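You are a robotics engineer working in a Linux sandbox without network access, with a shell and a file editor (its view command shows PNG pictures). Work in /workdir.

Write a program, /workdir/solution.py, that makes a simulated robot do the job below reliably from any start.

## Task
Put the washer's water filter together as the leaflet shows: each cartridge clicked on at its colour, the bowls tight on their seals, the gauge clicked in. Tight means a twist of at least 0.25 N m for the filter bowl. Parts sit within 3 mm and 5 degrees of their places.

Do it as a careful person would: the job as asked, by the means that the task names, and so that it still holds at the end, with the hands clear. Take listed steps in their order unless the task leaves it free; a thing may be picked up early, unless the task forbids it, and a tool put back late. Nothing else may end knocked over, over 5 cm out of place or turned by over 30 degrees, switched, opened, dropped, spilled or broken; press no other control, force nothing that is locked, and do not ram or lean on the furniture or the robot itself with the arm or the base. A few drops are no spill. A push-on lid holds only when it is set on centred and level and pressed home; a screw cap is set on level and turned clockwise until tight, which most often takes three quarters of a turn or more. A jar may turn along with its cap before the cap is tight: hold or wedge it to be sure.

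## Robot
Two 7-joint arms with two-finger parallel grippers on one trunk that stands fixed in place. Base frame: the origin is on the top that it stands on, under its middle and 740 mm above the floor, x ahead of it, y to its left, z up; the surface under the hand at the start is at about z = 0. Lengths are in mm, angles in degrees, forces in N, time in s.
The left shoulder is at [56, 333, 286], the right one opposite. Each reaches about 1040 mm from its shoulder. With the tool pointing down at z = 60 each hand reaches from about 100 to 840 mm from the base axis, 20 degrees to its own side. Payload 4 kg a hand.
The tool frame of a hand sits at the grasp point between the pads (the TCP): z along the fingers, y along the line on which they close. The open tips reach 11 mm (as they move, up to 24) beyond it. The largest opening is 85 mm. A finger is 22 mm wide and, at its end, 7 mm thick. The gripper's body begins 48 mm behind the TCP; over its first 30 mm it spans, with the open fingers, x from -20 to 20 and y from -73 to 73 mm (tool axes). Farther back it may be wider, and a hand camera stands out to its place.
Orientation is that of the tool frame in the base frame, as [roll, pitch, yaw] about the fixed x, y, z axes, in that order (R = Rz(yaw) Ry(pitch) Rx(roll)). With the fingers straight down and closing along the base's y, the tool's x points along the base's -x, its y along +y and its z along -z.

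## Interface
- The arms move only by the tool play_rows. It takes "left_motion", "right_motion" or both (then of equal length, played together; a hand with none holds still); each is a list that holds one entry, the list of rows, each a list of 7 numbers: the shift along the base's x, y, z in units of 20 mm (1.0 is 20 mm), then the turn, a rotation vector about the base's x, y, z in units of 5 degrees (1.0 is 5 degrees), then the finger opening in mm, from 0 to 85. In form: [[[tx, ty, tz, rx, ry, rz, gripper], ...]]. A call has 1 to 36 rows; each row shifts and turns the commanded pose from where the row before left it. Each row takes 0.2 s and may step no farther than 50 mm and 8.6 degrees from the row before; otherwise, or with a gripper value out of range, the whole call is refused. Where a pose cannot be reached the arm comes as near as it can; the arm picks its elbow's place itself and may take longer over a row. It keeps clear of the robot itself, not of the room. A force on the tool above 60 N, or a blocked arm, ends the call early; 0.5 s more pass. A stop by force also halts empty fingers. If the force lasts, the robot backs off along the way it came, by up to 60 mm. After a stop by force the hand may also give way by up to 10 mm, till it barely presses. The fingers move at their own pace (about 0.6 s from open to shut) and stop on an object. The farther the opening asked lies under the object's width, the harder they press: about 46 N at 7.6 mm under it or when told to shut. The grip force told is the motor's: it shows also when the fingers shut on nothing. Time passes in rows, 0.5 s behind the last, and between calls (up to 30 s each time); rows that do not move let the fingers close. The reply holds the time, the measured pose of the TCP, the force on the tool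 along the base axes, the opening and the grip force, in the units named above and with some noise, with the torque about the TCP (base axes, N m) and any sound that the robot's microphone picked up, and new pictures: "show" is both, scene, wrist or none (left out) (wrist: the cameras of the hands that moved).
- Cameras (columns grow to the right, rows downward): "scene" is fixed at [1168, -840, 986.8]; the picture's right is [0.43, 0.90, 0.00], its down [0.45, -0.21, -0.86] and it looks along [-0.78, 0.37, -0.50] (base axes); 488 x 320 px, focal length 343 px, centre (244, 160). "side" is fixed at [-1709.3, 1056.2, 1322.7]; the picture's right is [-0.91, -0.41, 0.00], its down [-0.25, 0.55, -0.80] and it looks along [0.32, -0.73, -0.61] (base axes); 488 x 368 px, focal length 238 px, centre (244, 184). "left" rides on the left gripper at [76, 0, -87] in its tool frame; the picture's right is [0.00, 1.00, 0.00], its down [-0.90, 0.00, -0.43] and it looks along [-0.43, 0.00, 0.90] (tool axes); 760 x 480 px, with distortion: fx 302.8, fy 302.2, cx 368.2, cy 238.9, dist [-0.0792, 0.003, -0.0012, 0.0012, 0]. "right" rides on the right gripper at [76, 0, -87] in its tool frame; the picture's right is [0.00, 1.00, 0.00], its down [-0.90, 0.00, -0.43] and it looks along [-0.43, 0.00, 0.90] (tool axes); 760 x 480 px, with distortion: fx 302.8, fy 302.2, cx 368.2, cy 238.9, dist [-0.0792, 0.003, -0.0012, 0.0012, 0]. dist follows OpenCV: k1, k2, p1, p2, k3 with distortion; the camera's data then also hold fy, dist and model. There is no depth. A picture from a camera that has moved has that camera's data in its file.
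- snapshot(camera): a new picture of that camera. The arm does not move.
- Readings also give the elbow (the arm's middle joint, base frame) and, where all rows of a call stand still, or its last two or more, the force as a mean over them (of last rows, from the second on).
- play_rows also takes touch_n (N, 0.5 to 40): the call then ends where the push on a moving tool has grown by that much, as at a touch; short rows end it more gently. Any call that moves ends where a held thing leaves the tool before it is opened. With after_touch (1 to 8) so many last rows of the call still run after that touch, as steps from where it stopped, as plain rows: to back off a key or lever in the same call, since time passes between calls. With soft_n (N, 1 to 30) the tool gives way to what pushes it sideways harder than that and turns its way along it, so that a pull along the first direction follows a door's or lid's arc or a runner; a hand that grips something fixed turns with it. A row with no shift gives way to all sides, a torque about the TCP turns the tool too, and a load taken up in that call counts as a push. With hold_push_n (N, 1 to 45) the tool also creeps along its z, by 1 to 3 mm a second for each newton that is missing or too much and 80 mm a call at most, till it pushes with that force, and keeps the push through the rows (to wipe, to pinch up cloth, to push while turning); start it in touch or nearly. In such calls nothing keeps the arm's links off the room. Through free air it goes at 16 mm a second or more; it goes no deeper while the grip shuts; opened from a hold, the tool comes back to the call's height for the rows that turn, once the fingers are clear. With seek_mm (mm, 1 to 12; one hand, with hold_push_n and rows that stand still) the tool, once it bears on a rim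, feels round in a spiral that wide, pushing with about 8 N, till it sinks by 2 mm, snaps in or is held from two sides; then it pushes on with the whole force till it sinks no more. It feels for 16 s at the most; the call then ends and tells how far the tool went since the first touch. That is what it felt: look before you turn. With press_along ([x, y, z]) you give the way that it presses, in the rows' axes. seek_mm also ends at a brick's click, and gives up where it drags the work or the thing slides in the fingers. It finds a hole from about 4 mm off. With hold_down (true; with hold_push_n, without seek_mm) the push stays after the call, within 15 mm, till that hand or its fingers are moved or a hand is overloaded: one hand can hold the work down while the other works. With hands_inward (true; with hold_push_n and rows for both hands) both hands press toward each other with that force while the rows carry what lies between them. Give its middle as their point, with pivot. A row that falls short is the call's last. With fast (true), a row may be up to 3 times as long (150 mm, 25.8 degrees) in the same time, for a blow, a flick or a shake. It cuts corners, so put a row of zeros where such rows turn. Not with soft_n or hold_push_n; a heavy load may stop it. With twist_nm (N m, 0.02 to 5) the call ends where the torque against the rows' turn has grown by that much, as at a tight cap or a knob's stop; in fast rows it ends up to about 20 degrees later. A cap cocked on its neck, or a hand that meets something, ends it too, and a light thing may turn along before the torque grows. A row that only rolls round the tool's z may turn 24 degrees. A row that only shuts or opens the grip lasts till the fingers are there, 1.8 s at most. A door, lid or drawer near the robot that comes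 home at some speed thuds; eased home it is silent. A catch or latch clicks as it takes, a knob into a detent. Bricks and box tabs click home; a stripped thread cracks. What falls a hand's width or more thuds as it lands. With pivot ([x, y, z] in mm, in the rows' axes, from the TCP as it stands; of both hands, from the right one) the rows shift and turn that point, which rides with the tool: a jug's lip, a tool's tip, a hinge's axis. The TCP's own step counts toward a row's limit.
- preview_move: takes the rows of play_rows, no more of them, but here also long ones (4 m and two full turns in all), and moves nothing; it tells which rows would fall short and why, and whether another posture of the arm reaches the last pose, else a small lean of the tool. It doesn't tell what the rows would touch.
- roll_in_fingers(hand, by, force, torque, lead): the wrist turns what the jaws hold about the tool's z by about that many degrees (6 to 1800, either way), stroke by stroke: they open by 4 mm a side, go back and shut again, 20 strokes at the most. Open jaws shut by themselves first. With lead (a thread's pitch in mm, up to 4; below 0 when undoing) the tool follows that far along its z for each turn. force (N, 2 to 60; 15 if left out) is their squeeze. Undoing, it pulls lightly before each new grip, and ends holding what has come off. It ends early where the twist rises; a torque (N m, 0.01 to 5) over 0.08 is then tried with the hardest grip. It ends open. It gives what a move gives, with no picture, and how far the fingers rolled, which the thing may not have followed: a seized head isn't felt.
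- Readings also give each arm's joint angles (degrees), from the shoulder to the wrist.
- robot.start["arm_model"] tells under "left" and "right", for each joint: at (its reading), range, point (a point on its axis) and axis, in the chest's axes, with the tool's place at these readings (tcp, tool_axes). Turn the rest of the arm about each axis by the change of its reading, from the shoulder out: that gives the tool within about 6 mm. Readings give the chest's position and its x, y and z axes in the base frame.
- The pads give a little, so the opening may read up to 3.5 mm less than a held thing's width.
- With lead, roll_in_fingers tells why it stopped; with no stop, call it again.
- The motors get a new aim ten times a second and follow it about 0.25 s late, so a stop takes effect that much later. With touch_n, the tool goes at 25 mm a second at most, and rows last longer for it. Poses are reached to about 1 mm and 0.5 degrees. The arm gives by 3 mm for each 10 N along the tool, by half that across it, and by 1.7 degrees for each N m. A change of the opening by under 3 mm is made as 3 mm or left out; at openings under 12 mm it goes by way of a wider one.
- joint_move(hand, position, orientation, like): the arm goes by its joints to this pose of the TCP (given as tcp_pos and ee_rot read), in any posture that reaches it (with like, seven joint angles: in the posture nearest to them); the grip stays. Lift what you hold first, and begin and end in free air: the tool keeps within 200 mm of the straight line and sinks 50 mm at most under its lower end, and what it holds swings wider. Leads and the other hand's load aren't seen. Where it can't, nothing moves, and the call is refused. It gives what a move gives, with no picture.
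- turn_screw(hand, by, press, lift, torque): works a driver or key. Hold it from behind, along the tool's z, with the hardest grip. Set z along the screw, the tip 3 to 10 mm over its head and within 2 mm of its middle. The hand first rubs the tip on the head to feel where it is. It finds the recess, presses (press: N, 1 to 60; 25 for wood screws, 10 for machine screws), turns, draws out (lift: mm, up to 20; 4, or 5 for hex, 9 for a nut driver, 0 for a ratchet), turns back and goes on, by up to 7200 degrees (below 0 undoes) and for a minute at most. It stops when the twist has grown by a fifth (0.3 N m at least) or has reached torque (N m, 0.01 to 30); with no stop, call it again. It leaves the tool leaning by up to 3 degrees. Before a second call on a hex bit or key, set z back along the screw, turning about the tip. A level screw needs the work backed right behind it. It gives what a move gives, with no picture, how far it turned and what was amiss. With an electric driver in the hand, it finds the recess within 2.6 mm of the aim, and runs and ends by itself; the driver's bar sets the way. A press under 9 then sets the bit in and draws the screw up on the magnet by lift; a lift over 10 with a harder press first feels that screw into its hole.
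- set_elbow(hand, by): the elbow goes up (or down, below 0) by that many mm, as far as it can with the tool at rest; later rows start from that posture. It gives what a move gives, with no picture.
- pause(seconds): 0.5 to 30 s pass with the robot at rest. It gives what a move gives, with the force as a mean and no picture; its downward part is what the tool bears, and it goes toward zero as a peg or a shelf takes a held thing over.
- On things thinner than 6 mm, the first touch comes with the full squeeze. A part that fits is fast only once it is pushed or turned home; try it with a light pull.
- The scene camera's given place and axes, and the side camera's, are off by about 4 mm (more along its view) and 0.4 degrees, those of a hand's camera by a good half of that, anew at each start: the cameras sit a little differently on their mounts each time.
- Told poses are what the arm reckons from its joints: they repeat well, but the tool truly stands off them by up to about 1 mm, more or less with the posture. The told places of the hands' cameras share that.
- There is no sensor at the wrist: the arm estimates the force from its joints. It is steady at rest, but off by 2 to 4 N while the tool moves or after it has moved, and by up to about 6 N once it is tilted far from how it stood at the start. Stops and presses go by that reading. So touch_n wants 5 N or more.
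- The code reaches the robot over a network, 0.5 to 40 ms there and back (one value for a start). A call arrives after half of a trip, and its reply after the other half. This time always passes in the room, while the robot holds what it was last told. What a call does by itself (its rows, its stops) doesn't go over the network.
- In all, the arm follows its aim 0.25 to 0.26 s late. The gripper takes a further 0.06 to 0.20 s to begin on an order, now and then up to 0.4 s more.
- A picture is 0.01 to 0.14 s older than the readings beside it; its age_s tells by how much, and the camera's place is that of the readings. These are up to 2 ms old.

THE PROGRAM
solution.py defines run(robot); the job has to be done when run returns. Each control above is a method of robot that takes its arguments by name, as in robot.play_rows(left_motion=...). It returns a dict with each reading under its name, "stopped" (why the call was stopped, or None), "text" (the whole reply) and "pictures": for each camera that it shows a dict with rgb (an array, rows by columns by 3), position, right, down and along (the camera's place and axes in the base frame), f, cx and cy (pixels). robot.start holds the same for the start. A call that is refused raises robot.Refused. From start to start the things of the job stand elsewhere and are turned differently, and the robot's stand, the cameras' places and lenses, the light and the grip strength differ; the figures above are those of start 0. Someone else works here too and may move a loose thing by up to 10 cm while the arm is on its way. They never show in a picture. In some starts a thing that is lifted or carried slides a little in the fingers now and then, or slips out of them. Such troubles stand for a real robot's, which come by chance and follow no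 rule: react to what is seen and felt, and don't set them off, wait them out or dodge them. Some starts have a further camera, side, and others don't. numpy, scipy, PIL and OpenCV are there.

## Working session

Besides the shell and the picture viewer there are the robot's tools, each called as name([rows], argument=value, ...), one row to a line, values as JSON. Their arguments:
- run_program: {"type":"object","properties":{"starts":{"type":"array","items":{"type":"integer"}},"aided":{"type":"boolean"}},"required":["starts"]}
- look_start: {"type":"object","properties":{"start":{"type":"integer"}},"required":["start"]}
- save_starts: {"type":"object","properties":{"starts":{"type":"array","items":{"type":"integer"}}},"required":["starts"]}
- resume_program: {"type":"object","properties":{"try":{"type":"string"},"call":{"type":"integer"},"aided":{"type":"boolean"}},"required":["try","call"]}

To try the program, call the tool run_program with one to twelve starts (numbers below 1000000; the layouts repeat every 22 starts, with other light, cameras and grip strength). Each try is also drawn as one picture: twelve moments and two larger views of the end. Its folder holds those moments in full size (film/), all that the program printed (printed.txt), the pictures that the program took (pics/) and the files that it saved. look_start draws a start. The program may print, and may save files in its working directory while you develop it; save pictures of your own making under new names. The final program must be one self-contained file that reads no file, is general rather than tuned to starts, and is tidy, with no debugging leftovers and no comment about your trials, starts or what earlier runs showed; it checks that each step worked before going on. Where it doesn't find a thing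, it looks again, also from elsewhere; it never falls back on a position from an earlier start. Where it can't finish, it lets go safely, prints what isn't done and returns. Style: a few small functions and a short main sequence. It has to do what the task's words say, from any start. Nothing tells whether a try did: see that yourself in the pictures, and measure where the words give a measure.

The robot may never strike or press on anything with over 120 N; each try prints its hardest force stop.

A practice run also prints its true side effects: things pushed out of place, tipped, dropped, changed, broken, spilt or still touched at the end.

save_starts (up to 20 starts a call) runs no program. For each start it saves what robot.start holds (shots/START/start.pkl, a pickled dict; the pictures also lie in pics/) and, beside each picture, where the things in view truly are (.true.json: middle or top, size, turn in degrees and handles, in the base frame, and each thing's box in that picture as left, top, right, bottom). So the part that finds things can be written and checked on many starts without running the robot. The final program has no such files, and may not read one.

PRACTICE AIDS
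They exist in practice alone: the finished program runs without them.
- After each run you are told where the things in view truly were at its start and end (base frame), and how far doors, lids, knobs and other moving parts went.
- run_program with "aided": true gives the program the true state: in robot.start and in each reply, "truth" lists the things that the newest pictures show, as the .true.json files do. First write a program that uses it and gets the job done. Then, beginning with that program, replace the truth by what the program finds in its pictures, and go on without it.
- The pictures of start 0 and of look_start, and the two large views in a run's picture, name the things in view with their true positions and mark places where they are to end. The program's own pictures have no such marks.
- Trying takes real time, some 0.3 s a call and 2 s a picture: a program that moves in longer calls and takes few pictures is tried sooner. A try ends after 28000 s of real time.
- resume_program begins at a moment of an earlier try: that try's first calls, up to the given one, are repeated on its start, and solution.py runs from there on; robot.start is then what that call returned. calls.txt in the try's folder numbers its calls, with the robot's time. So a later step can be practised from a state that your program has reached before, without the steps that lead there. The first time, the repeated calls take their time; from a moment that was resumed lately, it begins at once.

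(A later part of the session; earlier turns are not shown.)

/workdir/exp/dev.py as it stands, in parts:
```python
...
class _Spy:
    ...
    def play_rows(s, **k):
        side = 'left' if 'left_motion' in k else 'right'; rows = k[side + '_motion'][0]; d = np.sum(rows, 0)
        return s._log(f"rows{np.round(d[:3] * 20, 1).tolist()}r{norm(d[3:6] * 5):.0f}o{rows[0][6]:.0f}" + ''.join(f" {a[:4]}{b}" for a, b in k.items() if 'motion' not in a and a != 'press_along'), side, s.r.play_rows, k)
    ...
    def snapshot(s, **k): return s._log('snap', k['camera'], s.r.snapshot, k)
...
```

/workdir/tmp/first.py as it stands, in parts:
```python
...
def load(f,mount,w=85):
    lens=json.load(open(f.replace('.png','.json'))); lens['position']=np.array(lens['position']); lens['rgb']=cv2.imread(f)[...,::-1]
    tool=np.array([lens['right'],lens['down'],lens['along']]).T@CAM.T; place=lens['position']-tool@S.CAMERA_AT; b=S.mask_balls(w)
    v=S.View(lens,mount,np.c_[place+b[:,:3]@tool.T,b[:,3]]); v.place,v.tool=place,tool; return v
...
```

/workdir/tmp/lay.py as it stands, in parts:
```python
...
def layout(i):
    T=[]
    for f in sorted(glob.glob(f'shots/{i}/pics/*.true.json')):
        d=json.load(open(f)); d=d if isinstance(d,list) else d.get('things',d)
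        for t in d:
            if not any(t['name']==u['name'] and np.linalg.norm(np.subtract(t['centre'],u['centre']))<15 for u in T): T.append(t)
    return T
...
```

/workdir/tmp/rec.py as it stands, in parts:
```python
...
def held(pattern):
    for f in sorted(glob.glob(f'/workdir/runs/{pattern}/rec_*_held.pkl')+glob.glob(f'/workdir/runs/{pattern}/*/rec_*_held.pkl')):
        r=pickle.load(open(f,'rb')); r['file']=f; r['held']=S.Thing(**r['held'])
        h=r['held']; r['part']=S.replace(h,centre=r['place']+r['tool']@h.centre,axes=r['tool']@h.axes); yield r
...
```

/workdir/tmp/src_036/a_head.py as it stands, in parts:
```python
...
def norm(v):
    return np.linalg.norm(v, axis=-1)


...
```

run_program(starts=[18,19,20,21])

```text
start 18: the program ran to its end; ended at 1381 s after 645 calls; force stops 0; side effects: none; picture: runs/038_start18/film.png
truly, at the start (base frame, mm): filter head middle [239.0, 4.0, 30.0], turned -163.0 degrees; seal ring middle [231.0, 317.0, 19.0], turned -88.0 degrees; seal ring middle [233.0, 245.0, 19.0], turned -88.0 degrees; seal ring middle [235.0, 173.0, 19.0], turned -88.0 degrees; sediment cartridge middle [323.0, 247.0, 47.0], turned -88.0 degrees; filter bowl middle [326.0, -271.0, 53.0], turned -85.0 degrees; carbon cartridge middle [462.0, 190.0, 16.0], turned -51.0 degrees; filter bowl middle [329.0, -355.0, 35.0], turned 95.0 degrees; resin cartridge middle [330.0, 179.0, 24.0], turned -92.0 degrees; filter bowl middle [231.0, -395.0, 35.0], turned 57.0 degrees; pressure gauge middle [162.0, -239.0, 19.0], turned -86.0 degrees; seal board middle [278.0, 246.0, 9.0], turned -88.0 degrees; filter leaflet middle [559.0, -70.0, 133.0], turned -88.0 degrees
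truly, at the end (base frame, mm): filter head middle [240.0, 2.0, 30.0], turned -165.0 degrees; seal ring middle [167.0, -49.0, 38.0], turned 42.0 degrees; seal ring middle [248.0, -27.0, 38.0], turned -38.0 degrees; seal ring middle [331.0, -4.0, 38.0], turned -62.0 degrees; sediment cartridge middle [330.0, -5.0, 75.0], turned -75.0 degrees; filter bowl middle [330.0, -5.0, 85.0], turned -137.0 degrees; carbon cartridge middle [248.0, -27.0, 75.0], turned -81.0 degrees; filter bowl middle [166.0, -50.0, 85.0], turned -165.0 degrees; resin cartridge middle [166.0, -50.0, 75.0], turned -46.0 degrees; filter bowl middle [248.0, -27.0, 85.0], turned 167.0 degrees; pressure gauge middle [269.0, 56.0, 30.0], turned -56.0 degrees; blue shorts middle [539.0, -399.0, 33.0], its own corners (two of the hem, then the upper outer ends) [[493.0, -389.0, 1.0], [502.0, -519.0, 1.0], [607.0, -517.0, 6.0], [632.0, -369.0, 2.0]], the middle of its top edge [559.0, -475.0, 1.0], 18% lying open; bowl board middle [286.0, -325.0, 11.0], turned -85.0 degrees; iron heat dial middle [145.0, 784.0, 218.0], turned to 0.0 degrees (shut 0.0, open 270.0); filter leaflet middle [559.0, -70.0, 133.0], turned -88.0 degrees; iron middle [140.0, 770.0, 215.0], turned 70.0 degrees
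truly, parts that move: iron heat dial turns from 0 (shut) to 270 (open) degrees: 0 at the start, 0 to 0 on the way, 0 at the end
Setback: the bowl is not where it was
The filter is assembled.

start 19: the program ran to its end; ended at 1827 s after 627 calls; force stops 0; side effects: wf sediment on the floor; picture: runs/038_start19/film.png
truly, at the start (base frame, mm): filter head middle [262.0, -78.0, 30.0], turned 176.0 degrees; seal ring middle [268.0, 330.0, 19.0], turned -96.0 degrees; seal ring middle [260.0, 259.0, 19.0], turned -96.0 degrees; seal ring middle [252.0, 187.0, 19.0], turned -96.0 degrees; sediment cartridge middle [394.0, 259.0, 24.0], turned -5.0 degrees; filter bowl middle [325.0, -271.0, 35.0], turned -147.0 degrees; carbon cartridge middle [334.0, 326.0, 24.0], turned -70.0 degrees; filter bowl middle [411.0, -343.0, 27.0], turned 8.0 degrees; resin cartridge middle [342.0, 181.0, 47.0], turned -96.0 degrees; filter bowl middle [248.0, -361.0, 53.0], turned -85.0 degrees; pressure gauge middle [261.0, -201.0, 17.0], turned -38.0 degrees; filter leaflet middle [544.0, -34.0, 133.0], turned -83.0 degrees; seal board middle [305.0, 254.0, 9.0], turned -96.0 degrees; bowl board middle [289.0, -308.0, 11.0], turned -85.0 degrees
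truly, at the end (base frame, mm): filter head middle [262.0, -78.0, 30.0], turned 176.0 degrees; seal ring middle [175.0, -102.0, 38.0], turned 84.0 degrees; seal ring middle [261.0, -107.0, 38.0], turned -178.0 degrees; seal ring middle [346.0, -113.0, 38.0], turned -38.0 degrees; filter bowl middle [325.0, -271.0, 35.0], turned -147.0 degrees; carbon cartridge middle [261.0, -108.0, 75.0], turned -26.0 degrees; filter bowl middle [411.0, -343.0, 27.0], turned 8.0 degrees; resin cartridge middle [176.0, -103.0, 76.0], turned 9.0 degrees; filter bowl middle [248.0, -361.0, 53.0], turned -85.0 degrees; pressure gauge middle [261.0, -201.0, 17.0], turned -38.0 degrees; blue shorts middle [539.0, -399.0, 33.0], its own corners (two of the hem, then the upper outer ends) [[493.0, -389.0, 1.0], [502.0, -519.0, 1.0], [607.0, -517.0, 6.0], [632.0, -369.0, 2.0]], the middle of its top edge [559.0, -475.0, 1.0], 18% lying open; bowl board middle [289.0, -308.0, 11.0], turned -85.0 degrees; seal board middle [304.0, 254.0, 9.0], turned -96.0 degrees; iron heat dial middle [145.0, 784.0, 218.0], turned to 0.0 degrees (shut 0.0, open 270.0); iron middle [140.0, 770.0, 215.0], turned 70.0 degrees; filter leaflet middle [544.0, -34.0, 133.0], turned -83.0 degrees
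truly, parts that move: iron heat dial turns from 0 (shut) to 270 (open) degrees: 0 at the start, 0 to 0 on the way, 0 at the end
Setback: the sediment is not where it was
Setback: the ring slipped out of the fingers
Setback: the sediment was not found
Setback: the sediment was not found
Setback: the sediment was not found
Setback: the sediment was not found
Setback: the sediment was not found
Setback: the sediment was not found
Setback: the sediment was not found
Setback: the sediment was not found
Not done: sediment, bowl, bowl, bowl, gauge

start 20: the program ran to its end; ended at 1449 s after 631 calls; force stops 0; side effects: none; picture: runs/038_start20/film.png
truly, at the start (base frame, mm): filter head middle [256.0, 28.0, 30.0], turned 165.0 degrees; seal ring middle [255.0, 422.0, 19.0], turned -92.0 degrees; seal ring middle [252.0, 350.0, 19.0], turned -92.0 degrees; seal ring middle [249.0, 278.0, 19.0], turned -92.0 degrees; sediment cartridge middle [326.0, 347.0, 24.0], turned -107.0 degrees; filter bowl middle [464.0, -81.0, 27.0], turned -126.0 degrees; carbon cartridge middle [363.0, 445.0, 24.0], turned -30.0 degrees; filter bowl middle [292.0, -255.0, 35.0], turned 171.0 degrees; resin cartridge middle [414.0, 264.0, 16.0], turned 1.0 degrees; filter bowl middle [210.0, -278.0, 34.0], turned 60.0 degrees; pressure gauge middle [244.0, -136.0, 25.0], turned 22.0 degrees; filter leaflet middle [542.0, 169.0, 133.0], turned -90.0 degrees; bowl board middle [285.0, -215.0, 11.0], turned -90.0 degrees; seal board middle [297.0, 348.0, 9.0], turned -92.0 degrees; blue shorts middle [539.0, -299.0, 33.0], its own corners (two of the hem, then the upper outer ends) [[493.0, -289.0, 1.0], [502.0, -419.0, 1.0], [607.0, -417.0, 6.0], [632.0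, -269.0, 2.0]], the middle of its top edge [559.0, -375.0, 1.0], 18% lying open
truly, at the end (base frame, mm): filter head middle [256.0, 28.0, 30.0], turned 165.0 degrees; seal ring middle [167.0, 21.0, 38.0], turned -148.0 degrees; seal ring middle [248.0, -1.0, 38.0], turned 46.0 degrees; seal ring middle [331.0, -23.0, 38.0], turned -6.0 degrees; sediment cartridge middle [331.0, -23.0, 75.0], turned 70.0 degrees; filter bowl middle [249.0, -1.0, 85.0], turned -145.0 degrees; carbon cartridge middle [249.0, -1.0, 75.0], turned 24.0 degrees; filter bowl middle [331.0, -23.0, 85.0], turned -65.0 degrees; resin cartridge middle [167.0, 21.0, 75.0], turned -127.0 degrees; filter bowl middle [167.0, 21.0, 85.0], turned -126.0 degrees; pressure gauge middle [309.0, 60.0, 30.0], turned 82.0 degrees; blue shorts middle [539.0, -299.0, 33.0], its own corners (two of the hem, then the upper outer ends) [[493.0, -289.0, 1.0], [502.0, -419.0, 1.0], [607.0, -417.0, 6.0], [632.0, -269.0, 2.0]], the middle of its top edge [559.0, -375.0, 1.0], 18% lying open; bowl board middle [285.0, -215.0, 11.0], turned -90.0 degrees; seal board middle [297.0, 348.0, 9.0], turned -92.0 degrees; filter leaflet middle [542.0, 169.0, 133.0], turned -90.0 degrees
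truly, parts that move: iron heat dial turns from 0 (shut) to 270 (open) degrees: 0 at the start, 0 to 0 on the way, 0 at the end
Setback: the ring slipped out of the fingers
Setback: the resin is not where it was
The filter is assembled.

start 21: the program ran to its end; ended at 1276 s after 613 calls; force stops 0; side effects: none; picture: runs/038_start21/film.png
truly, at the start (base frame, mm): filter head middle [239.0, -35.0, 30.0], turned 146.0 degrees; seal ring middle [239.0, 310.0, 19.0], turned -82.0 degrees; seal ring middle [249.0, 239.0, 19.0], turned -82.0 degrees; seal ring middle [259.0, 167.0, 19.0], turned -82.0 degrees; sediment cartridge middle [439.0, 173.0, 16.0], turned 119.0 degrees; filter bowl middle [370.0, -255.0, 35.0], turned 148.0 degrees; carbon cartridge middle [444.0, 407.0, 16.0], turned -139.0 degrees; filter bowl middle [379.0, -343.0, 35.0], turned 123.0 degrees; resin cartridge middle [315.0, 187.0, 24.0], turned -159.0 degrees; filter bowl middle [155.0, -363.0, 27.0], turned 159.0 degrees; pressure gauge middle [211.0, -279.0, 25.0], turned -158.0 degrees; blue shorts middle [539.0, -399.0, 33.0], its own corners (two of the hem, then the upper outer ends) [[493.0, -389.0, 1.0], [502.0, -519.0, 1.0], [607.0, -517.0, 6.0], [632.0, -369.0, 2.0]], the middle of its top edge [559.0, -475.0, 1.0], 18% lying open; bowl board middle [295.0, -304.0, 11.0], turned -81.0 degrees; seal board middle [293.0, 245.0, 9.0], turned -82.0 degrees; filter leaflet middle [563.0, 12.0, 133.0], turned -94.0 degrees
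truly, at the end (base frame, mm): filter head middle [243.0, -33.0, 30.0], turned 147.0 degrees; seal ring middle [156.0, -11.0, 38.0], turned 42.0 degrees; seal ring middle [226.0, -58.0, 38.0], turned 66.0 degrees; seal ring middle [298.0, -104.0, 38.0], turned 13.0 degrees; sediment cartridge middle [298.0, -105.0, 75.0], turned 154.0 degrees; filter bowl middle [227.0, -58.0, 85.0], turned 52.0 degrees; carbon cartridge middle [227.0, -58.0, 75.0], turned -105.0 degrees; filter bowl middle [156.0, -11.0, 85.0], turned -138.0 degrees; resin cartridge middle [156.0, -11.0, 75.0], turned 28.0 degrees; filter bowl middle [298.0, -105.0, 85.0], turned -123.0 degrees; pressure gauge middle [303.0, -19.0, 30.0], turned -146.0 degrees; blue shorts middle [539.0, -399.0, 33.0], its own corners (two of the hem, then the upper outer ends) [[493.0, -389.0, 1.0], [502.0, -519.0, 1.0], [607.0, -517.0, 6.0], [632.0, -369.0, 2.0]], the middle of its top edge [559.0, -475.0, 1.0], 18% lying open; bowl board middle [295.0, -304.0, 11.0], turned -81.0 degrees; iron middle [140.0, 770.0, 215.0], turned 70.0 degrees; seal board middle [293.0, 245.0, 9.0], turned -82.0 degrees; filter leaflet middle [563.0, 12.0, 133.0], turned -94.0 degrees
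truly, parts that move: iron heat dial turns from 0 (shut) to 270 (open) degrees: 0 at the start, 0 to 0 on the way, 0 at the end
Setback: the carbon slipped out of the fingers
The filter is assembled.
```

View /workdir/runs/038_start19/film.png

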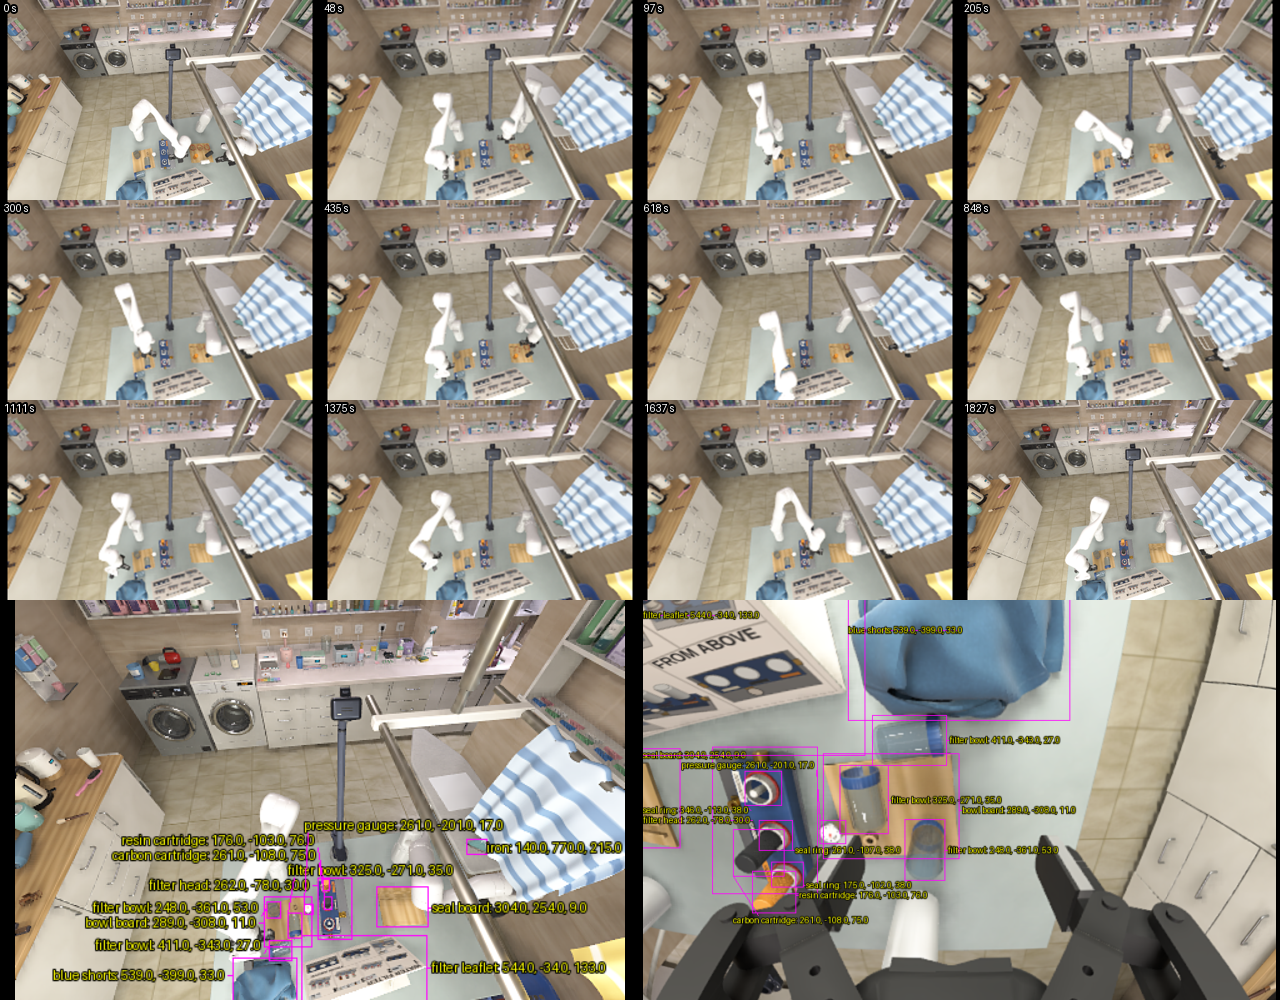

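```bash
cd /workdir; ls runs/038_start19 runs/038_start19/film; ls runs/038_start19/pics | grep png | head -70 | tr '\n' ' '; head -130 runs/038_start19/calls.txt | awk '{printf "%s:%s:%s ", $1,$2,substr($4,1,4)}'
```

```text
runs/038_start19:
calls.txt
film
film.png
pics
printed.txt
solution.py

runs/038_start19/film:
00_0s.png
01_48s.png
02_97s.png
03_205s.png
04_300s.png
05_435s.png
06_618s.png
07_848s.png
08_1111s.png
09_1375s.png
10_1637s.png
11_1827s.png
000_left.png 000_right.png 000_scene.png 000_side.png 012_left.png 017_left.png 023_left.png 026_left.png 028_left.png 031_left.png 036_right.png 043_right.png 046_right.png 049_right.png 051_right.png 053_right.png 065_right.png 069_right.png 074_right.png 078_right.png 081_right.png 090_right.png 094_right.png 102_right.png 110_left.png 114_left.png 116_left.png 123_left.png 125_left.png 127_left.png 132_right.png 136_right.png 138_right.png 140_right.png 142_right.png 145_right.png 158_right.png 160_right.png 167_right.png 173_left.png 186_left.png 188_left.png 191_left.png 193_left.png 195_left.png 199_right.png 204_right.png 208_right.png 211_right.png 213_right.png 215_right.png 220_left.png 224_left.png 229_left.png 232_left.png 235_left.png 242_left.png 245_left.png 260_right.png 263_right.png 268_right.png 271_right.png 276_right.png 290_left.png 293_left.png 307_right.png 310_right.png 312_right.png 319_right.png 321_right.png 1:2.2:join 2:4.1:join 3:5.8:join 4:10.1:join 5:14.8:join 6:19.7:join 7:24.5:join 8:24.5:snap 9:34.7:join 10:42.2:join 11:42.3:snap 12:44.2:join 13:46.1:join 14:47.6:join 15:49.4:join 16:49.4:snap 17:57.8:join 18:57.9:snap 19:61.0:join 20:61.0:snap 21:63.5:join 22:63.5:snap 23:72.4:join 24:85.5:join 25:85.6:snap 26:91.3:join 27:97.1:join 28:102.8:join 29:102.9:snap 30:105.1:join 31:107.2:join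 32:107.3:snap 33:116.7:join 34:116.7:snap 35:119.0:join 36:119.0:snap 37:121.3:join 38:121.3:snap 39:153.8:join 40:156.2:join 41:158.3:join 42:160.4:join 43:162.0:join 44:163.8:join 45:165.4:play 46:167.8:join 47:170.2:join 48:170.2:snap 49:172.8:play 50:173.5:play 51:173.6:snap 52:174.7:play 53:177.2:play 54:178.6:play 55:180.2:play 56:180.3:snap 57:183.2:join 58:186.0:join 59:186.1:snap 60:186.8:play 61:191.8:play 62:191.8:snap 63:192.6:play 64:193.3:play 65:194.1:play 66:195.4:play 67:197.0:play 68:198.6:play 69:200.2:join 70:200.2:snap 71:201.7:play 72:205.2:join 73:205.2:snap 74:208.6:play 75:211.4:play 76:212.9:play 77:214.7:play 78:218.7:join 79:222.7:join 80:222.8:snap 81:225.3:join 82:227.4:join 83:228.3:join 84:231.1:join 85:233.0:join 86:234.1:join 87:234.1:snap 88:240.9:join 89:249.6:join 90:249.6:snap 91:251.0:join 92:251.0:snap 93:253.9:join 94:256.5:join 95:259.2:join 96:262.1:join 97:264.9:join 98:264.9:snap 99:267.4:join 100:267.4:snap 101:269.5:join 102:269.6:snap 103:277.5:join 104:279.1:play 105:286.1:join 106:286.1:snap 107:293.2:join 108:300.1:join 109:300.2:snap 110:301.9:join 111:302.0:snap 112:310.3:join 113:310.4:snap 114:312.7:join 115:312.8:snap 116:317.2:join 117:317.2:snap 118:349.7:join 119:352.1:join 120:354.3:join 121:356.6:join 122:358.4:join 123:360.3:join 124:362.1:play 125:365.7:join 126:369.1:join 127:370.9:join 128:370.9:snap 129:373.5:play 130:373.5:snap 
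```

```bash
cd /workdir/runs/038_start19/pics && cat /workdir/tmp/mont.py | head -20; python3 /workdir/tmp/mont.py /workdir/tmp/o.png 3 0.6 0 017_left.png 065_right.png 069_right.png 074_right.png 102_right.png 110_left.png 114_left.png 116_left.png 123_left.png
```

```text
import sys, cv2, numpy as np
# usage: mont.py out cols scale rot files...
out,cols,sc,rot=sys.argv[1],int(sys.argv[2]),float(sys.argv[3]),int(sys.argv[4])
ims=[]
for f in sys.argv[5:]:
    im=cv2.imread(f)
    if rot: im=im[::-1,::-1].copy()
    im=cv2.resize(im,None,fx=sc,fy=sc,interpolation=cv2.INTER_CUBIC if sc>1 else cv2.INTER_AREA)
    cv2.putText(im,'/'.join(f.split('/')[-3::2])[-32:],(4,14),0,0.5,(0,255,255),1)
    ims.append(im)
H=max(i.shape[0] for i in ims);W=max(i.shape[1] for i in ims)
ims=[cv2.copyMakeBorder(i,0,H-i.shape[0],0,W-i.shape[1],0) for i in ims]
while len(ims)%cols: ims.append(np.zeros_like(ims[0]))
cv2.imwrite(out,np.vstack([np.hstack(ims[i:i+cols]) for i in range(0,len(ims),cols)]))
```

View /workdir/tmp/o.png

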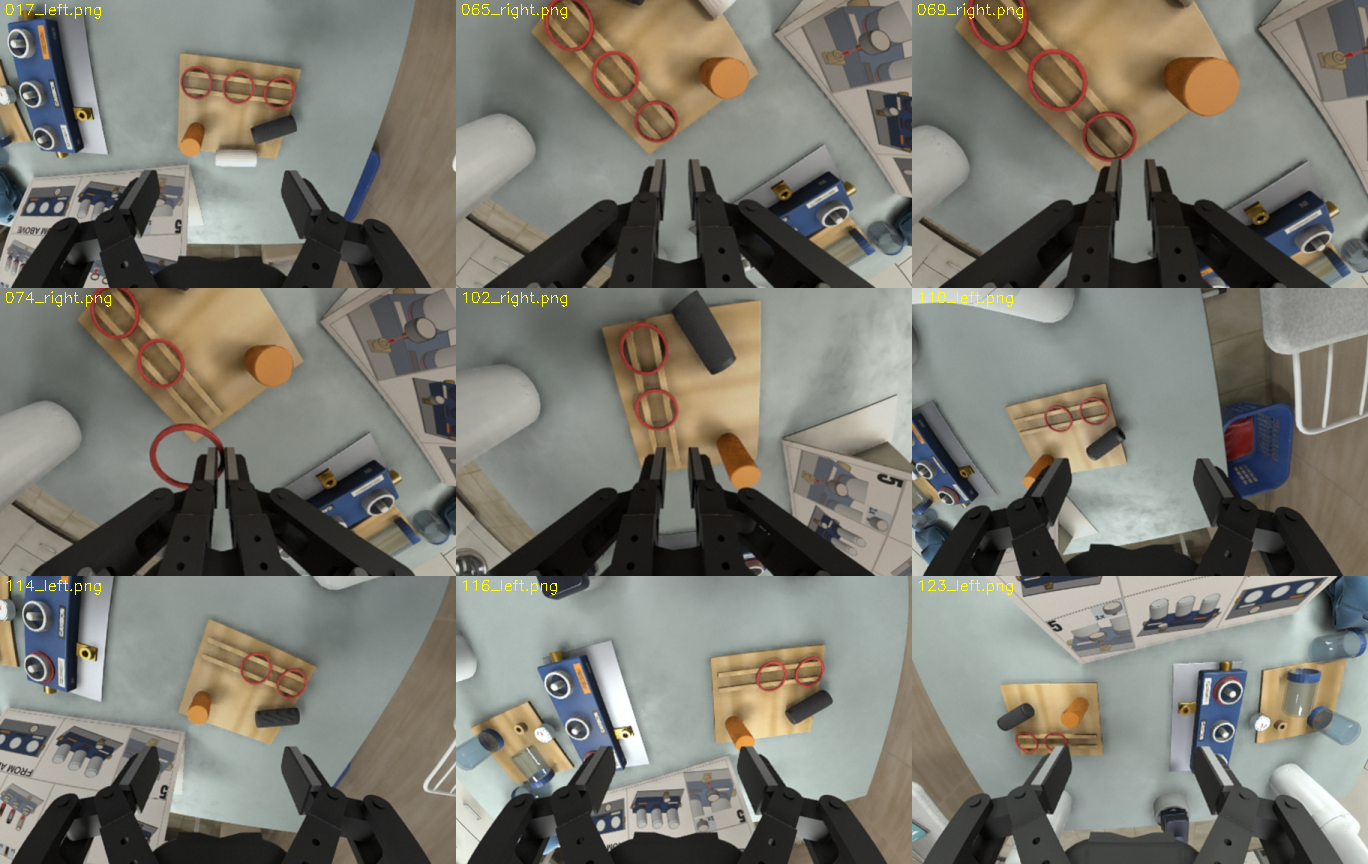

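```bash
cd /workdir
cat tmp/lay.py; ls shots; for d in runs/*; do n=$(ls $d | grep -c '^rec_'); [ $n -gt 0 ] && echo -n "$(basename $d):$n "; done; echo; python3 - <<'E'
import pickle,glob
r=pickle.load(open(sorted(glob.glob('/workdir/runs/024_start47/rec_*held.pkl'))[0],'rb'))
for u in r['truth'][:30]: print({k:v for k,v in u.items() if k not in('box',)})
E
```

```text
import json,glob,numpy as np
def layout(i):
    T=[]
    for f in sorted(glob.glob(f'shots/{i}/pics/*.true.json')):
        d=json.load(open(f)); d=d if isinstance(d,list) else d.get('things',d)
        for t in d:
            if not any(t['name']==u['name'] and np.linalg.norm(np.subtract(t['centre'],u['centre']))<15 for u in T): T.append(t)
    return T
if __name__=='__main__':
    for i in range(11):
        T=layout(i); s=''
        for n in ('filter head','filter leaflet','seal board','bowl board','pressure gauge','blue shorts'):
            for t in T:
                if t['name']==n: s+=f" {n.split()[0][:4]}{n.split()[1][:1]} {int(t['centre'][0])},{int(t['centre'][1])}@{int(t.get('yaw',0))}"
        print(i,s, sum('cartridge' in t['name'] for t in T), sum('filter bowl'==t['name'] for t in T))
0
1
10
2
3
4
5
6
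7
8
9
018_start25:42 018_start3:41 018_start9:42 019_start22:10 020_start22:14 021_start26:34 021_start30:17 021_start5:35 023_start2:33 023_start30:32 023_start5:30 023_start7:32 024_start23:30 024_start28:32 024_start31:33 024_start32:37 024_start47:36 027_start11:33 027_start12:31 027_start13:23 027_start14:35 027_start15:34 028_start13:31 028_start44:33 028_start48:33 028_start69:12 029_start46:39 029_start51:30 029_start55:48 031_start55:1 032_start46:8 033_start46:42 033_start51:37 034_start70:60 034_start72:68 034_start76:43 034_start79:8 035_start11:63 035_start44:17 036_start76:43 036_start80:42 036_start83:51 
{'name': 'filter head', 'centre': [269.0, -25.0, 30.0], 'size': [276.0, 140.0, 60.0], 'yaw': -13.0, 'tilt': 0, 'foot_top_z': [0.0, 60.0]}
{'name': 'seal ring', 'centre': [257.0, 332.0, 19.0], 'size': [55.0, 55.0, 4.0], 'yaw': -86.0, 'tilt': 0, 'foot_top_z': [17.0, 21.0]}
{'name': 'seal ring', 'centre': [262.0, 260.0, 19.0], 'size': [55.0, 55.0, 4.0], 'yaw': -86.0, 'tilt': 0, 'foot_top_z': [17.0, 21.0]}
{'name': 'seal ring', 'centre': [269.0, 186.0, 129.0], 'size': [55.0, 55.0, 4.0], 'yaw': -85.0, 'tilt': 0, 'foot_top_z': [126.0, 131.0]}
{'name': 'sediment cartridge', 'centre': [352.0, 267.0, 47.0], 'size': [32.0, 32.0, 78.0], 'yaw': -86.0, 'tilt': 0, 'foot_top_z': [8.0, 86.0]}
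{'name': 'filter bowl', 'centre': [368.0, -272.0, 53.0], 'size': [54.0, 54.0, 90.0], 'yaw': -105.0, 'tilt': 0, 'foot_top_z': [8.0, 98.0]}
{'name': 'carbon cartridge', 'centre': [375.0, 330.0, 24.0], 'size': [32.0, 32.0, 78.0], 'yaw': 49.0, 'tilt': 90, 'foot_top_z': [5.0, 43.0]}
{'name': 'filter bowl', 'centre': [343.0, -397.0, 35.0], 'size': [54.0, 54.0, 90.0], 'yaw': -176.0, 'tilt': 90, 'foot_top_z': [8.0, 62.0]}
{'name': 'resin cartridge', 'centre': [373.0, 136.0, 21.0], 'size': [32.0, 32.0, 78.0], 'yaw': -158.0, 'tilt': 83, 'foot_top_z': [-7.0, 48.0]}
{'name': 'filter bowl', 'centre': [255.0, -344.0, 53.0], 'size': [54.0, 54.0, 90.0], 'yaw': -105.0, 'tilt': 0, 'foot_top_z': [8.0, 98.0]}
{'name': 'pressure gauge', 'centre': [196.0, -313.0, 17.0], 'size': [38.0, 38.0, 33.0], 'yaw': 78.0, 'tilt': 0, 'foot_top_z': [0.0, 33.0]}
{'name': 'seal board', 'centre': [307.0, 264.0, 9.0], 'size': [210.0, 180.0, 17.0], 'yaw': -86.0, 'tilt': 0, 'foot_top_z': [0.0, 17.0]}
{'name': 'filter leaflet', 'centre': [554.0, 33.0, 133.0], 'size': [420.0, 193.0, 265.0], 'yaw': -93.0, 'tilt': 0, 'foot_top_z': [0.0, 265.0]}
{'name': 'iron heat dial', 'centre': [145.0, 784.0, 218.0], 'handles': [[145.0, 784.0, 219.0]], 'moves': 'turns', 'axis': [0.0, 0.0, -1.0], 'pivot': [145.0, 784.0, 213.0], 'now': 0.0, 'shut_open': [0.0, 270.0]}
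{'name': 'iron', 'centre': [140.0, 770.0, 215.0], 'size': [280.0, 115.0, 151.0], 'yaw': 70.0, 'tilt': 0, 'foot_top_z': [139.0, 291.0], 'handles': [[143.0, 779.0, 268.0]]}
```

save_starts(starts=[11,12,13,14,15,16,17,18,19,20,21])

```text
shots/11: start.pkl, pics/000_scene.true.json, pics/000_right.true.json, pics/000_left.true.json, pics/000_side.true.json
shots/12: start.pkl, pics/000_scene.true.json, pics/000_right.true.json, pics/000_left.true.json, pics/000_side.true.json
shots/13: start.pkl, pics/000_scene.true.json, pics/000_right.true.json, pics/000_left.true.json, pics/000_side.true.json
shots/14: start.pkl, pics/000_scene.true.json, pics/000_right.true.json, pics/000_left.true.json, pics/000_side.true.json
shots/15: start.pkl, pics/000_scene.true.json, pics/000_right.true.json, pics/000_left.true.json, pics/000_side.true.json
shots/16: start.pkl, pics/000_scene.true.json, pics/000_right.true.json, pics/000_left.true.json, pics/000_side.true.json
shots/17: start.pkl, pics/000_scene.true.json, pics/000_right.true.json, pics/000_left.true.json, pics/000_side.true.json
shots/18: start.pkl, pics/000_scene.true.json, pics/000_right.true.json, pics/000_left.true.json, pics/000_side.true.json
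shots/19: start.pkl, pics/000_scene.true.json, pics/000_right.true.json, pics/000_left.true.json, pics/000_side.true.json
shots/20: start.pkl, pics/000_scene.true.json, pics/000_right.true.json, pics/000_left.true.json, pics/000_side.true.json
shots/21: start.pkl, pics/000_scene.true.json, pics/000_right.true.json, pics/000_left.true.json, pics/000_side.true.json
```

```bash
cd /workdir && cat > tmp/roll1.py <<'E'
import sys,pickle,glob,numpy as np
sys.path.insert(0,'tmp')
from lay import layout
def R(a): a=np.radians(a); return np.array([[np.cos(a),-np.sin(a)],[np.sin(a),np.cos(a)]])
for i in range(22):
    T=layout(i); boards=[t for t in T if 'board' in t['name'] and 'iron' not in t['name']]
    s=f"{i:2d} n{sum('cartridge' in t['name'] or t['name']=='filter bowl' for t in T)}"
    for t in T:
        if not('cartridge' in t['name'] or t['name'] in('filter bowl',)) or t['tilt']<45: continue
        c=np.array(t['centre'][:2]); r=t['size'][0]/2
        on=t['centre'][2]-r
        b=min(boards,key=lambda b:np.linalg.norm(c-b['centre'][:2]))
        loc=R(-b['yaw'])@(c-b['centre'][:2]); h=np.array(b['size'][:2])/2
        s+=f" | {t['name'][:3]} z{on:.0f} t{t['tilt']} ({loc[0]:.0f},{loc[1]:.0f}) y{(t['yaw']-b['yaw'])%180:.0f}"
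    print(s)
print([(b['name'],b['size']) for b in boards])
E
python3 tmp/roll1.py
```

```text
 0 n6 | sed z8 t90 (4,79) y55 | fil z8 t90 (499,13) y74 | car z0 t90 (-142,95) y177 | fil z8 t90 (620,27) y117 | fil z8 t90 (591,-60) y158
 1 n6 | sed z8 t90 (4,24) y15 | fil z0 t90 (488,130) y98 | car z0 t90 (-80,114) y8 | fil z5 t98 (622,103) y122 | fil z5 t83 (598,-112) y31
 2 n6 | sed z0 t90 (51,168) y56 | fil z8 t90 (579,66) y6 | car z0 t90 (4,158) y41 | fil z8 t90 (658,24) y29 | res z8 t90 (74,69) y117 | fil z8 t90 (635,-108) y5
 3 n6 | car z8 t90 (-61,72) y135 | fil z8 t90 (78,54) y109 | res z5 t83 (132,57) y108
 4 n6 | sed z0 t90 (45,175) y79 | fil z8 t90 (482,143) y152 | car z8 t90 (-66,87) y177 | fil z0 t90 (581,198) y91 | res z8 t90 (83,24) y15 | fil z8 t90 (627,-10) y131
 5 n6 | fil z8 t90 (-17,89) y171 | car z8 t91 (-87,67) y64 | fil z8 t90 (83,64) y105 | res z8 t90 (74,76) y15 | fil z0 t90 (27,-132) y90
 6 n6 | sed z0 t90 (47,147) y54 | fil z0 t90 (-36,150) y56 | car z8 t91 (-89,75) y2 | fil z8 t90 (19,42) y41 | res z8 t90 (101,63) y144 | fil z8 t90 (20,-39) y81
 7 n6 | sed z8 t90 (11,25) y150 | fil z8 t90 (587,10) y9 | car z0 t90 (23,212) y62 | fil z0 t90 (611,141) y70 | res z0 t90 (128,145) y53 | fil z7 t90 (653,-65) y129
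 8 n6 | sed z8 t90 (30,48) y15 | fil z8 t90 (-49,28) y137 | car z8 t90 (-95,74) y86 | fil z5 t97 (10,111) y49 | res z0 t90 (72,129) y83
 9 n6 | sed z5 t97 (32,110) y148 | fil z8 t90 (-78,-16) y100 | car z0 t90 (-91,109) y1 | fil z8 t90 (80,49) y126 | res z8 t90 (96,26) y169 | fil z6 t83 (76,-107) y120
10 n6 | sed z0 t90 (-6,140) y105 | fil z0 t90 (-38,170) y67 | fil z8 t90 (28,48) y93 | res z0 t90 (96,122) y158
11 n6 | sed z8 t90 (8,71) y47 | fil z8 t91 (517,46) y81 | car z8 t90 (-43,63) y38 | fil z8 t90 (598,-30) y87 | res z8 t90 (66,87) y89 | fil z5 t98 (610,-145) y135
12 n6 | sed z0 t90 (137,131) y19 | fil z8 t91 (-55,75) y163 | car z0 t90 (-96,214) y121 | fil z0 t90 (112,111) y22 | res z0 t90 (178,141) y32 | fil z8 t90 (50,-22) y64
13 n6 | sed z0 t90 (76,173) y46 | fil z0 t90 (456,60) y105 | car z8 t90 (-62,16) y57 | fil z8 t89 (644,-0) y135 | res z8 t90 (70,6) y62 | fil z8 t89 (627,-91) y82
14 n6 | fil z8 t90 (510,30) y64 | car z8 t90 (-41,25) y41 | res z0 t90 (-45,159) y146
15 n6 | sed z8 t90 (5,71) y94 | fil z8 t90 (-26,26) y90 | car z7 t79 (-82,96) y34 | fil z8 t90 (74,-3) y47 | res z0 t90 (181,148) y57 | fil z5 t97 (82,-111) y154
16 n6 | sed z0 t90 (63,171) y71 | fil z8 t90 (-56,24) y37 | car z0 t90 (-32,212) y65 | fil z7 t100 (47,101) y88 | res z8 t90 (97,22) y26 | fil z8 t90 (64,-19) y78
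17 n6 | sed z0 t90 (-10,136) y30 | fil z8 t91 (-82,51) y97 | car z0 t90 (-116,106) y138 | fil z0 t90 (41,112) y85 | res z8 t90 (82,23) y39
18 n6 | car z0 t90 (62,182) y37 | fil z8 t90 (602,30) y3 | res z8 t90 (69,50) y176 | fil z8 t90 (639,-69) y145
19 n6 | sed z8 t90 (-14,88) y91 | fil z8 t90 (-34,39) y118 | car z8 t90 (-75,21) y26 | fil z0 t90 (45,118) y93
20 n6 | sed z8 t90 (-0,29) y165 | fil z0 t90 (-134,179) y144 | car z8 t91 (-99,63) y62 | fil z8 t90 (40,7) y81 | res z0 t90 (80,120) y93 | fil z7 t90 (63,-75) y150
21 n6 | sed z0 t90 (92,135) y21 | fil z8 t89 (-37,82) y49 | car z0 t90 (-139,172) y123 | fil z8 t91 (52,77) y24 | res z8 t90 (60,14) y103 | fil z0 t90 (36,-148) y60
[('bowl board', [200.0, 180.0, 22.0]), ('seal board', [210.0, 180.0, 17.0])]
```

```bash
cd /workdir && cat > tmp/roll2.py <<'E'
import sys,pickle,glob,numpy as np,os
def R(a): a=np.radians(a); return np.array([[np.cos(a),-np.sin(a)],[np.sin(a),np.cos(a)]])
for d in sorted(glob.glob('runs/0[123]*')):
    recs=sorted(glob.glob(d+'/rec_*_held.pkl'))
    if not recs or any(k in d for k in('031','032','035','029','034','033')): continue
    seq=[(r['n'],r['truth'],r['held']['kind']) for r in (pickle.load(open(f,'rb')) for f in recs)]
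    if not seq[0][1]: continue
    boards={}
    for n,T,k in seq:
        for t in T:
            if t['name'] in('seal board','bowl board'): boards.setdefault(t['name'],t)
    tracks=[]
    for n,T,k in seq:
        for t in T:
            if not('cartridge' in t['name'] or t['name']=='filter bowl') or not 70<t['tilt']<110 or t['centre'][2]>t['size'][0]/2+11: continue
            c=np.array(t['centre'])
            tr=[x for x in tracks if x['name']==t['name'] and (t['name']!='filter bowl' or np.linalg.norm(x['p'][-1][1]-c)<55)]
            if tr: min(tr,key=lambda x:np.linalg.norm(x['p'][-1][1]-c))['p'].append((n,c,t['yaw'],k))
            else: tracks.append(dict(name=t['name'],p=[(n,c,t['yaw'],k)],r=t['size'][0]/2))
    out=[]
    for x in tracks:
        c0=x['p'][0][1]
        b=min(boards.values(),key=lambda b:np.linalg.norm(c0[:2]-b['centre'][:2]))
        loc=lambda c:np.round(R(-b['yaw'])@(c[:2]-b['centre'][:2])).astype(int).tolist()
        s=f"{x['name'][:3]} z{c0[2]-x['r']:.0f} {loc(c0)} y{(x['p'][0][2]-b['yaw'])%180:.0f}"
        last=c0;mv=False
        for n,c,y,k in x['p'][1:]:
            if np.linalg.norm(c-last)>2.5: s+=f" >#{n}{k[:3]} {loc(c)}z{c[2]-x['r']:.0f}"; last=c; mv=True
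        if mv or c0[2]-x['r']>3: out.append(s)
    print(os.path.basename(d), int(d.split('start')[1])%22, ' | '.join(out))
E
timeout 500 python3 tmp/roll2.py | cut -c1-420 | head -40
```

```text
018_start25 3 car z8 [-61, 72] y135 | fil z8 [78, 54] y109 >#320bow [47, 36]z8 | res z5 [132, 57] y108
018_start3 3 car z8 [-61, 72] y135 | fil z8 [78, 54] y109 >#245bow [42, 33]z8 >#345bow [87, 57]z7 | res z5 [132, 57] y108
018_start9 9 sed z5 [32, 110] y148 | fil z8 [-78, -16] y100 | fil z8 [80, 49] y126 >#246bow [76, 54]z8 | res z8 [96, 26] y169 | fil z6 [76, -107] y120
019_start22 0 sed z8 [4, 79] y55 | fil z8 [-62, 23] y72 | fil z8 [60, 33] y115 | fil z8 [28, -52] y156
020_start22 0 sed z8 [4, 79] y55 | fil z8 [499, 13] y74 | fil z8 [620, 27] y117 | fil z8 [591, -60] y158
021_start26 4 fil z8 [-79, 91] y144 >#317bow [-74, 101]z6 | car z8 [-69, 87] y172 | res z8 [99, 31] y17 | fil z8 [44, -82] y123
021_start30 8 sed z8 [30, 45] y93 | fil z8 [-49, 28] y137 | car z8 [-97, 74] y8 | fil z5 [10, 111] y49
021_start5 5 fil z8 [-17, 89] y171 | car z8 [-87, 67] y64 | fil z8 [83, 64] y105 >#231bow [85, 58]z8 | res z8 [74, 76] y15
023_start2 2 fil z8 [-31, 85] y15 >#259bow [-38, 84]z7 | fil z8 [53, 56] y38 | res z8 [74, 69] y117 | fil z8 [51, -78] y14 >#259bow [44, -88]z9
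023_start30 8 sed z8 [30, 45] y93 | fil z8 [-49, 28] y137 | car z8 [-97, 74] y8 | fil z5 [10, 111] y49
023_start5 5 fil z8 [-17, 89] y171 | car z8 [-87, 67] y64 | fil z8 [83, 64] y105 >#233bow [85, 58]z8 | res z8 [74, 76] y15
023_start7 7 sed z8 [11, 28] y91 | fil z8 [24, 12] y178 | fil z7 [75, -74] y118
024_start23 1 sed z8 [4, 23] y12 | fil z5 [28, 108] y125 | fil z5 [16, -109] y33
024_start28 6 car z8 [-89, 75] y2 | fil z8 [19, 42] y41 | res z8 [101, 63] y144 | fil z8 [20, -39] y81
024_start31 9 sed z5 [32, 110] y148 | fil z8 [-78, -16] y100 >#364bow [-83, -10]z8 | car z0 [-91, 109] y1 >#291sed [-119, 121]z0 | fil z8 [80, 49] y126 >#364bow [76, 55]z8 | res z8 [96, 26] y169 | fil z6 [76, -107] y120
024_start32 10 fil z8 [28, 48] y93
024_start47 3 car z8 [-61, 72] y135 | fil z8 [78, 54] y109 >#296bow [42, 33]z8 | res z5 [132, 57] y108
036_start76 10 fil z8 [28, 48] y93
036_start80 14 fil z8 [-103, 42] y41 >#362bow [-99, 36]z7 | car z8 [-41, 25] y41
036_start83 17 fil z8 [-82, 51] y97 | res z8 [82, 23] y115 >#127rin [42, 55]z8
```

```bash
cd /workdir && sed -n 50,56p runs/038_start19/calls.txt && cat > exp/watch.py <<'E'
def show(tag, r):
    print(tag, r.get('time_s'), [(u['name'][:3], u['centre'], u['yaw'], u['tilt']) for u in r.get('truth', []) if u['name'] in ('sediment cartridge', 'seal board', 'carbon cartridge')])
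def run(robot):
    print(robot.start.get('right_tcp_pos'), robot.start.get('right_contact_force'))
    show('0', robot.snapshot(camera='scene'))
    robot.pause(seconds=5)
    show('waited', robot.snapshot(camera='scene'))
    r = robot.play_rows(right_motion=[[[0, 0, -0.25, 0, 0, 0, 16]] * 10], touch_n=5)
    print(r['right_tcp_pos'], r['right_contact_force'], r['stopped'])
    show('lowered', robot.snapshot(camera='scene'))
    for i in range(3):
        robot.pause(seconds=1)
        show('wait', robot.snapshot(camera='scene'))
    r = robot.play_rows(right_motion=[[[0, 0, 0, 0, 0, 0, 0]] * 2])
    print(r['right_tcp_pos'], r['right_contact_force'], r['right_width'])
    show('shut', robot.snapshot(camera='scene'))
    for i in range(4):
        robot.pause(seconds=0.5)
        show('wait', robot.snapshot(camera='scene'))
    r = robot.play_rows(right_motion=[[[0, 0, 1.1, 0, 0, 0, 0]] * 5])
    show('up', robot.snapshot(camera='scene'))
    for i in range(6):
        robot.pause(seconds=0.5)
        show('wait', robot.snapshot(camera='scene'))
E
cp exp/watch.py solution.py
```

```text
50 173.5 s play_rows
51 173.6 s snapshot
52 174.7 s play_rows
53 177.2 s play_rows
54 178.6 s play_rows
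55 180.2 s play_rows
56 180.3 s snapshot
```

resume_program(try="038_start19", call=52, aided=true)

```text
start 19: the program ran to its end; ended at 201 s after 35 calls; force stops 0; side effects: wf seal2 is still touched; picture: runs/040_start19/film.png
truly, at the start (base frame, mm): filter head middle [262.0, -78.0, 30.0], turned 176.0 degrees; seal ring middle [268.0, 330.0, 19.0], turned -96.0 degrees; seal ring middle [260.0, 259.0, 19.0], turned -96.0 degrees; seal ring middle [252.0, 187.0, 19.0], turned -96.0 degrees; sediment cartridge middle [394.0, 259.0, 24.0], turned -5.0 degrees; filter bowl middle [325.0, -271.0, 35.0], turned -147.0 degrees; carbon cartridge middle [334.0, 326.0, 24.0], turned -70.0 degrees; filter bowl middle [411.0, -343.0, 27.0], turned 8.0 degrees; resin cartridge middle [342.0, 181.0, 47.0], turned -96.0 degrees; filter bowl middle [248.0, -361.0, 53.0], turned -85.0 degrees; pressure gauge middle [261.0, -201.0, 17.0], turned -38.0 degrees; filter leaflet middle [544.0, -34.0, 133.0], turned -83.0 degrees; seal board middle [305.0, 254.0, 9.0], turned -96.0 degrees; bowl board middle [289.0, -308.0, 11.0], turned -85.0 degrees
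truly, at the end (base frame, mm): filter head middle [262.0, -78.0, 30.0], turned 176.0 degrees; seal ring middle [268.0, 330.0, 19.0], turned -96.0 degrees; seal ring middle [260.0, 259.0, 19.0], turned -96.0 degrees; seal ring middle [253.0, 186.0, 129.0], turned -97.0 degrees; sediment cartridge middle [1152.0, 770.0, -724.0], turned 64.0 degrees; filter bowl middle [325.0, -271.0, 35.0], turned -147.0 degrees; carbon cartridge middle [336.0, 327.0, 24.0], turned 20.0 degrees; filter bowl middle [411.0, -343.0, 27.0], turned 8.0 degrees; resin cartridge middle [342.0, 181.0, 47.0], turned -96.0 degrees; filter bowl middle [248.0, -361.0, 53.0], turned -85.0 degrees; pressure gauge middle [261.0, -201.0, 17.0], turned -38.0 degrees; seal board middle [305.0, 254.0, 9.0], turned -96.0 degrees; filter leaflet middle [544.0, -34.0, 133.0], turned -83.0 degrees; folded red shorts middle [168.0, -58.0, -166.0], turned -89.0 degrees; iron middle [140.0, 770.0, 215.0], turned 70.0 degrees; folded green shorts middle [157.0, -63.0, -182.0], turned -91.0 degrees
.0, 24.0], -5.0, 90), ('car', [334.0, 326.0, 24.0], -70.0, 90), ('sea', [305.0, 254.0, 9.0], -96.0, 0)]
waited None [('sed', [394.0, 259.0, 24.0], -5.0, 90), ('car', [334.0, 326.0, 24.0], -70.0, 90), ('sea', [305.0, 254.0, 9.0], -96.0, 0)]
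[269.9, 170.0, 41.4] [-0.5, -0.4, 4.2] None
lowered None [('sed', [395.0, 259.0, 24.0], -1.0, 90), ('car', [334.0, 326.0, 24.0], 17.0, 90), ('sea', [305.0, 254.0, 8.0], -96.0, 0)]
wait None [('sed', [679.0, 249.0, 16.0], 178.0, 90), ('car', [336.0, 327.0, 24.0], 20.0, 90), ('sea', [305.0, 254.0, 8.0], -96.0, 0)]
wait None [('sed', [999.0, 471.0, -724.0], -117.0, 90), ('car', [336.0, 327.0, 24.0], 20.0, 90), ('sea', [305.0, 254.0, 8.0], -96.0, 0)]
wait None [('sed', [1111.0, 689.0, -724.0], 63.0, 90), ('car', [336.0, 327.0, 24.0], 20.0, 90), ('sea', [305.0, 254.0, 8.0], -96.0, 0)]
[269.0, 170.2, 41.2] [-1.4, -0.5, 4.0] 6.1
shut None [('sed', [1152.0, 770.0, -724.0], 64.0, 90), ('car', [336.0, 327.0, 24.0], 20.0, 90), ('sea', [305.0, 254.0, 8.0], -96.0, 0)]
wait None [('sed', [1152.0, 770.0, -724.0], 64.0, 90), ('car', [336.0, 327.0, 24.0], 20.0, 90), ('sea', [305.0, 254.0, 8.0], -96.0, 0)]
wait None [('sed', [1152.0, 770.0, -724.0], 64.0, 90), ('car', [336.0, 327.0, 24.0], 20.0, 90), ('sea', [305.0, 254.0, 8.0], -96.0, 0)]
wait None [('sed', [1152.0, 770.0, -724.0], 64.0, 90), ('car', [336.0, 327.0, 24.0], 20.0, 90), ('sea', [305.0, 254.0, 8.0], -96.0, 0)]
wait None [('sed', [1152.0, 770.0, -724.0], 64.0, 90), ('car', [336.0, 327.0, 24.0], 20.0, 90), ('sea', [305.0, 254.0, 8.0], -96.0, 0)]
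up None [('sed', [1152.0, 770.0, -724.0], 64.0, 90), ('car', [336.0, 327.0, 24.0], 20.0, 90), ('sea', [305.0, 254.0, 9.0], -96.0, 0)]
wait None [('sed', [1152.0, 770.0, -724.0], 64.0, 90), ('car', [336.0, 327.0, 24.0], 20.0, 90), ('sea', [305.0, 254.0, 9.0], -96.0, 0)]
wait None [('sed', [1152.0, 770.0, -724.0], 64.0, 90), ('car', [336.0, 327.0, 24.0], 20.0, 90), ('sea', [305.0, 254.0, 9.0], -96.0, 0)]
wait None [('sed', [1152.0, 770.0, -724.0], 64.0, 90), ('car', [336.0, 327.0, 24.0], 20.0, 90), ('sea', [305.0, 254.0, 9.0], -96.0, 0)]
wait None [('sed', [1152.0, 770.0, -724.0], 64.0, 90), ('car', [336.0, 327.0, 24.0], 20.0, 90), ('sea', [305.0, 254.0, 9.0], -96.0, 0)]
wait None [('sed', [1152.0, 770.0, -724.0], 64.0, 90), ('car', [336.0, 327.0, 24.0], 20.0, 90), ('sea', [305.0, 254.0, 9.0], -96.0, 0)]
wait None [('sed', [1152.0, 770.0, -724.0], 64.0, 90), ('car', [336.0, 327.0, 24.0], 20.0, 90), ('sea', [305.0, 254.0, 9.0], -96.0, 0)]
```

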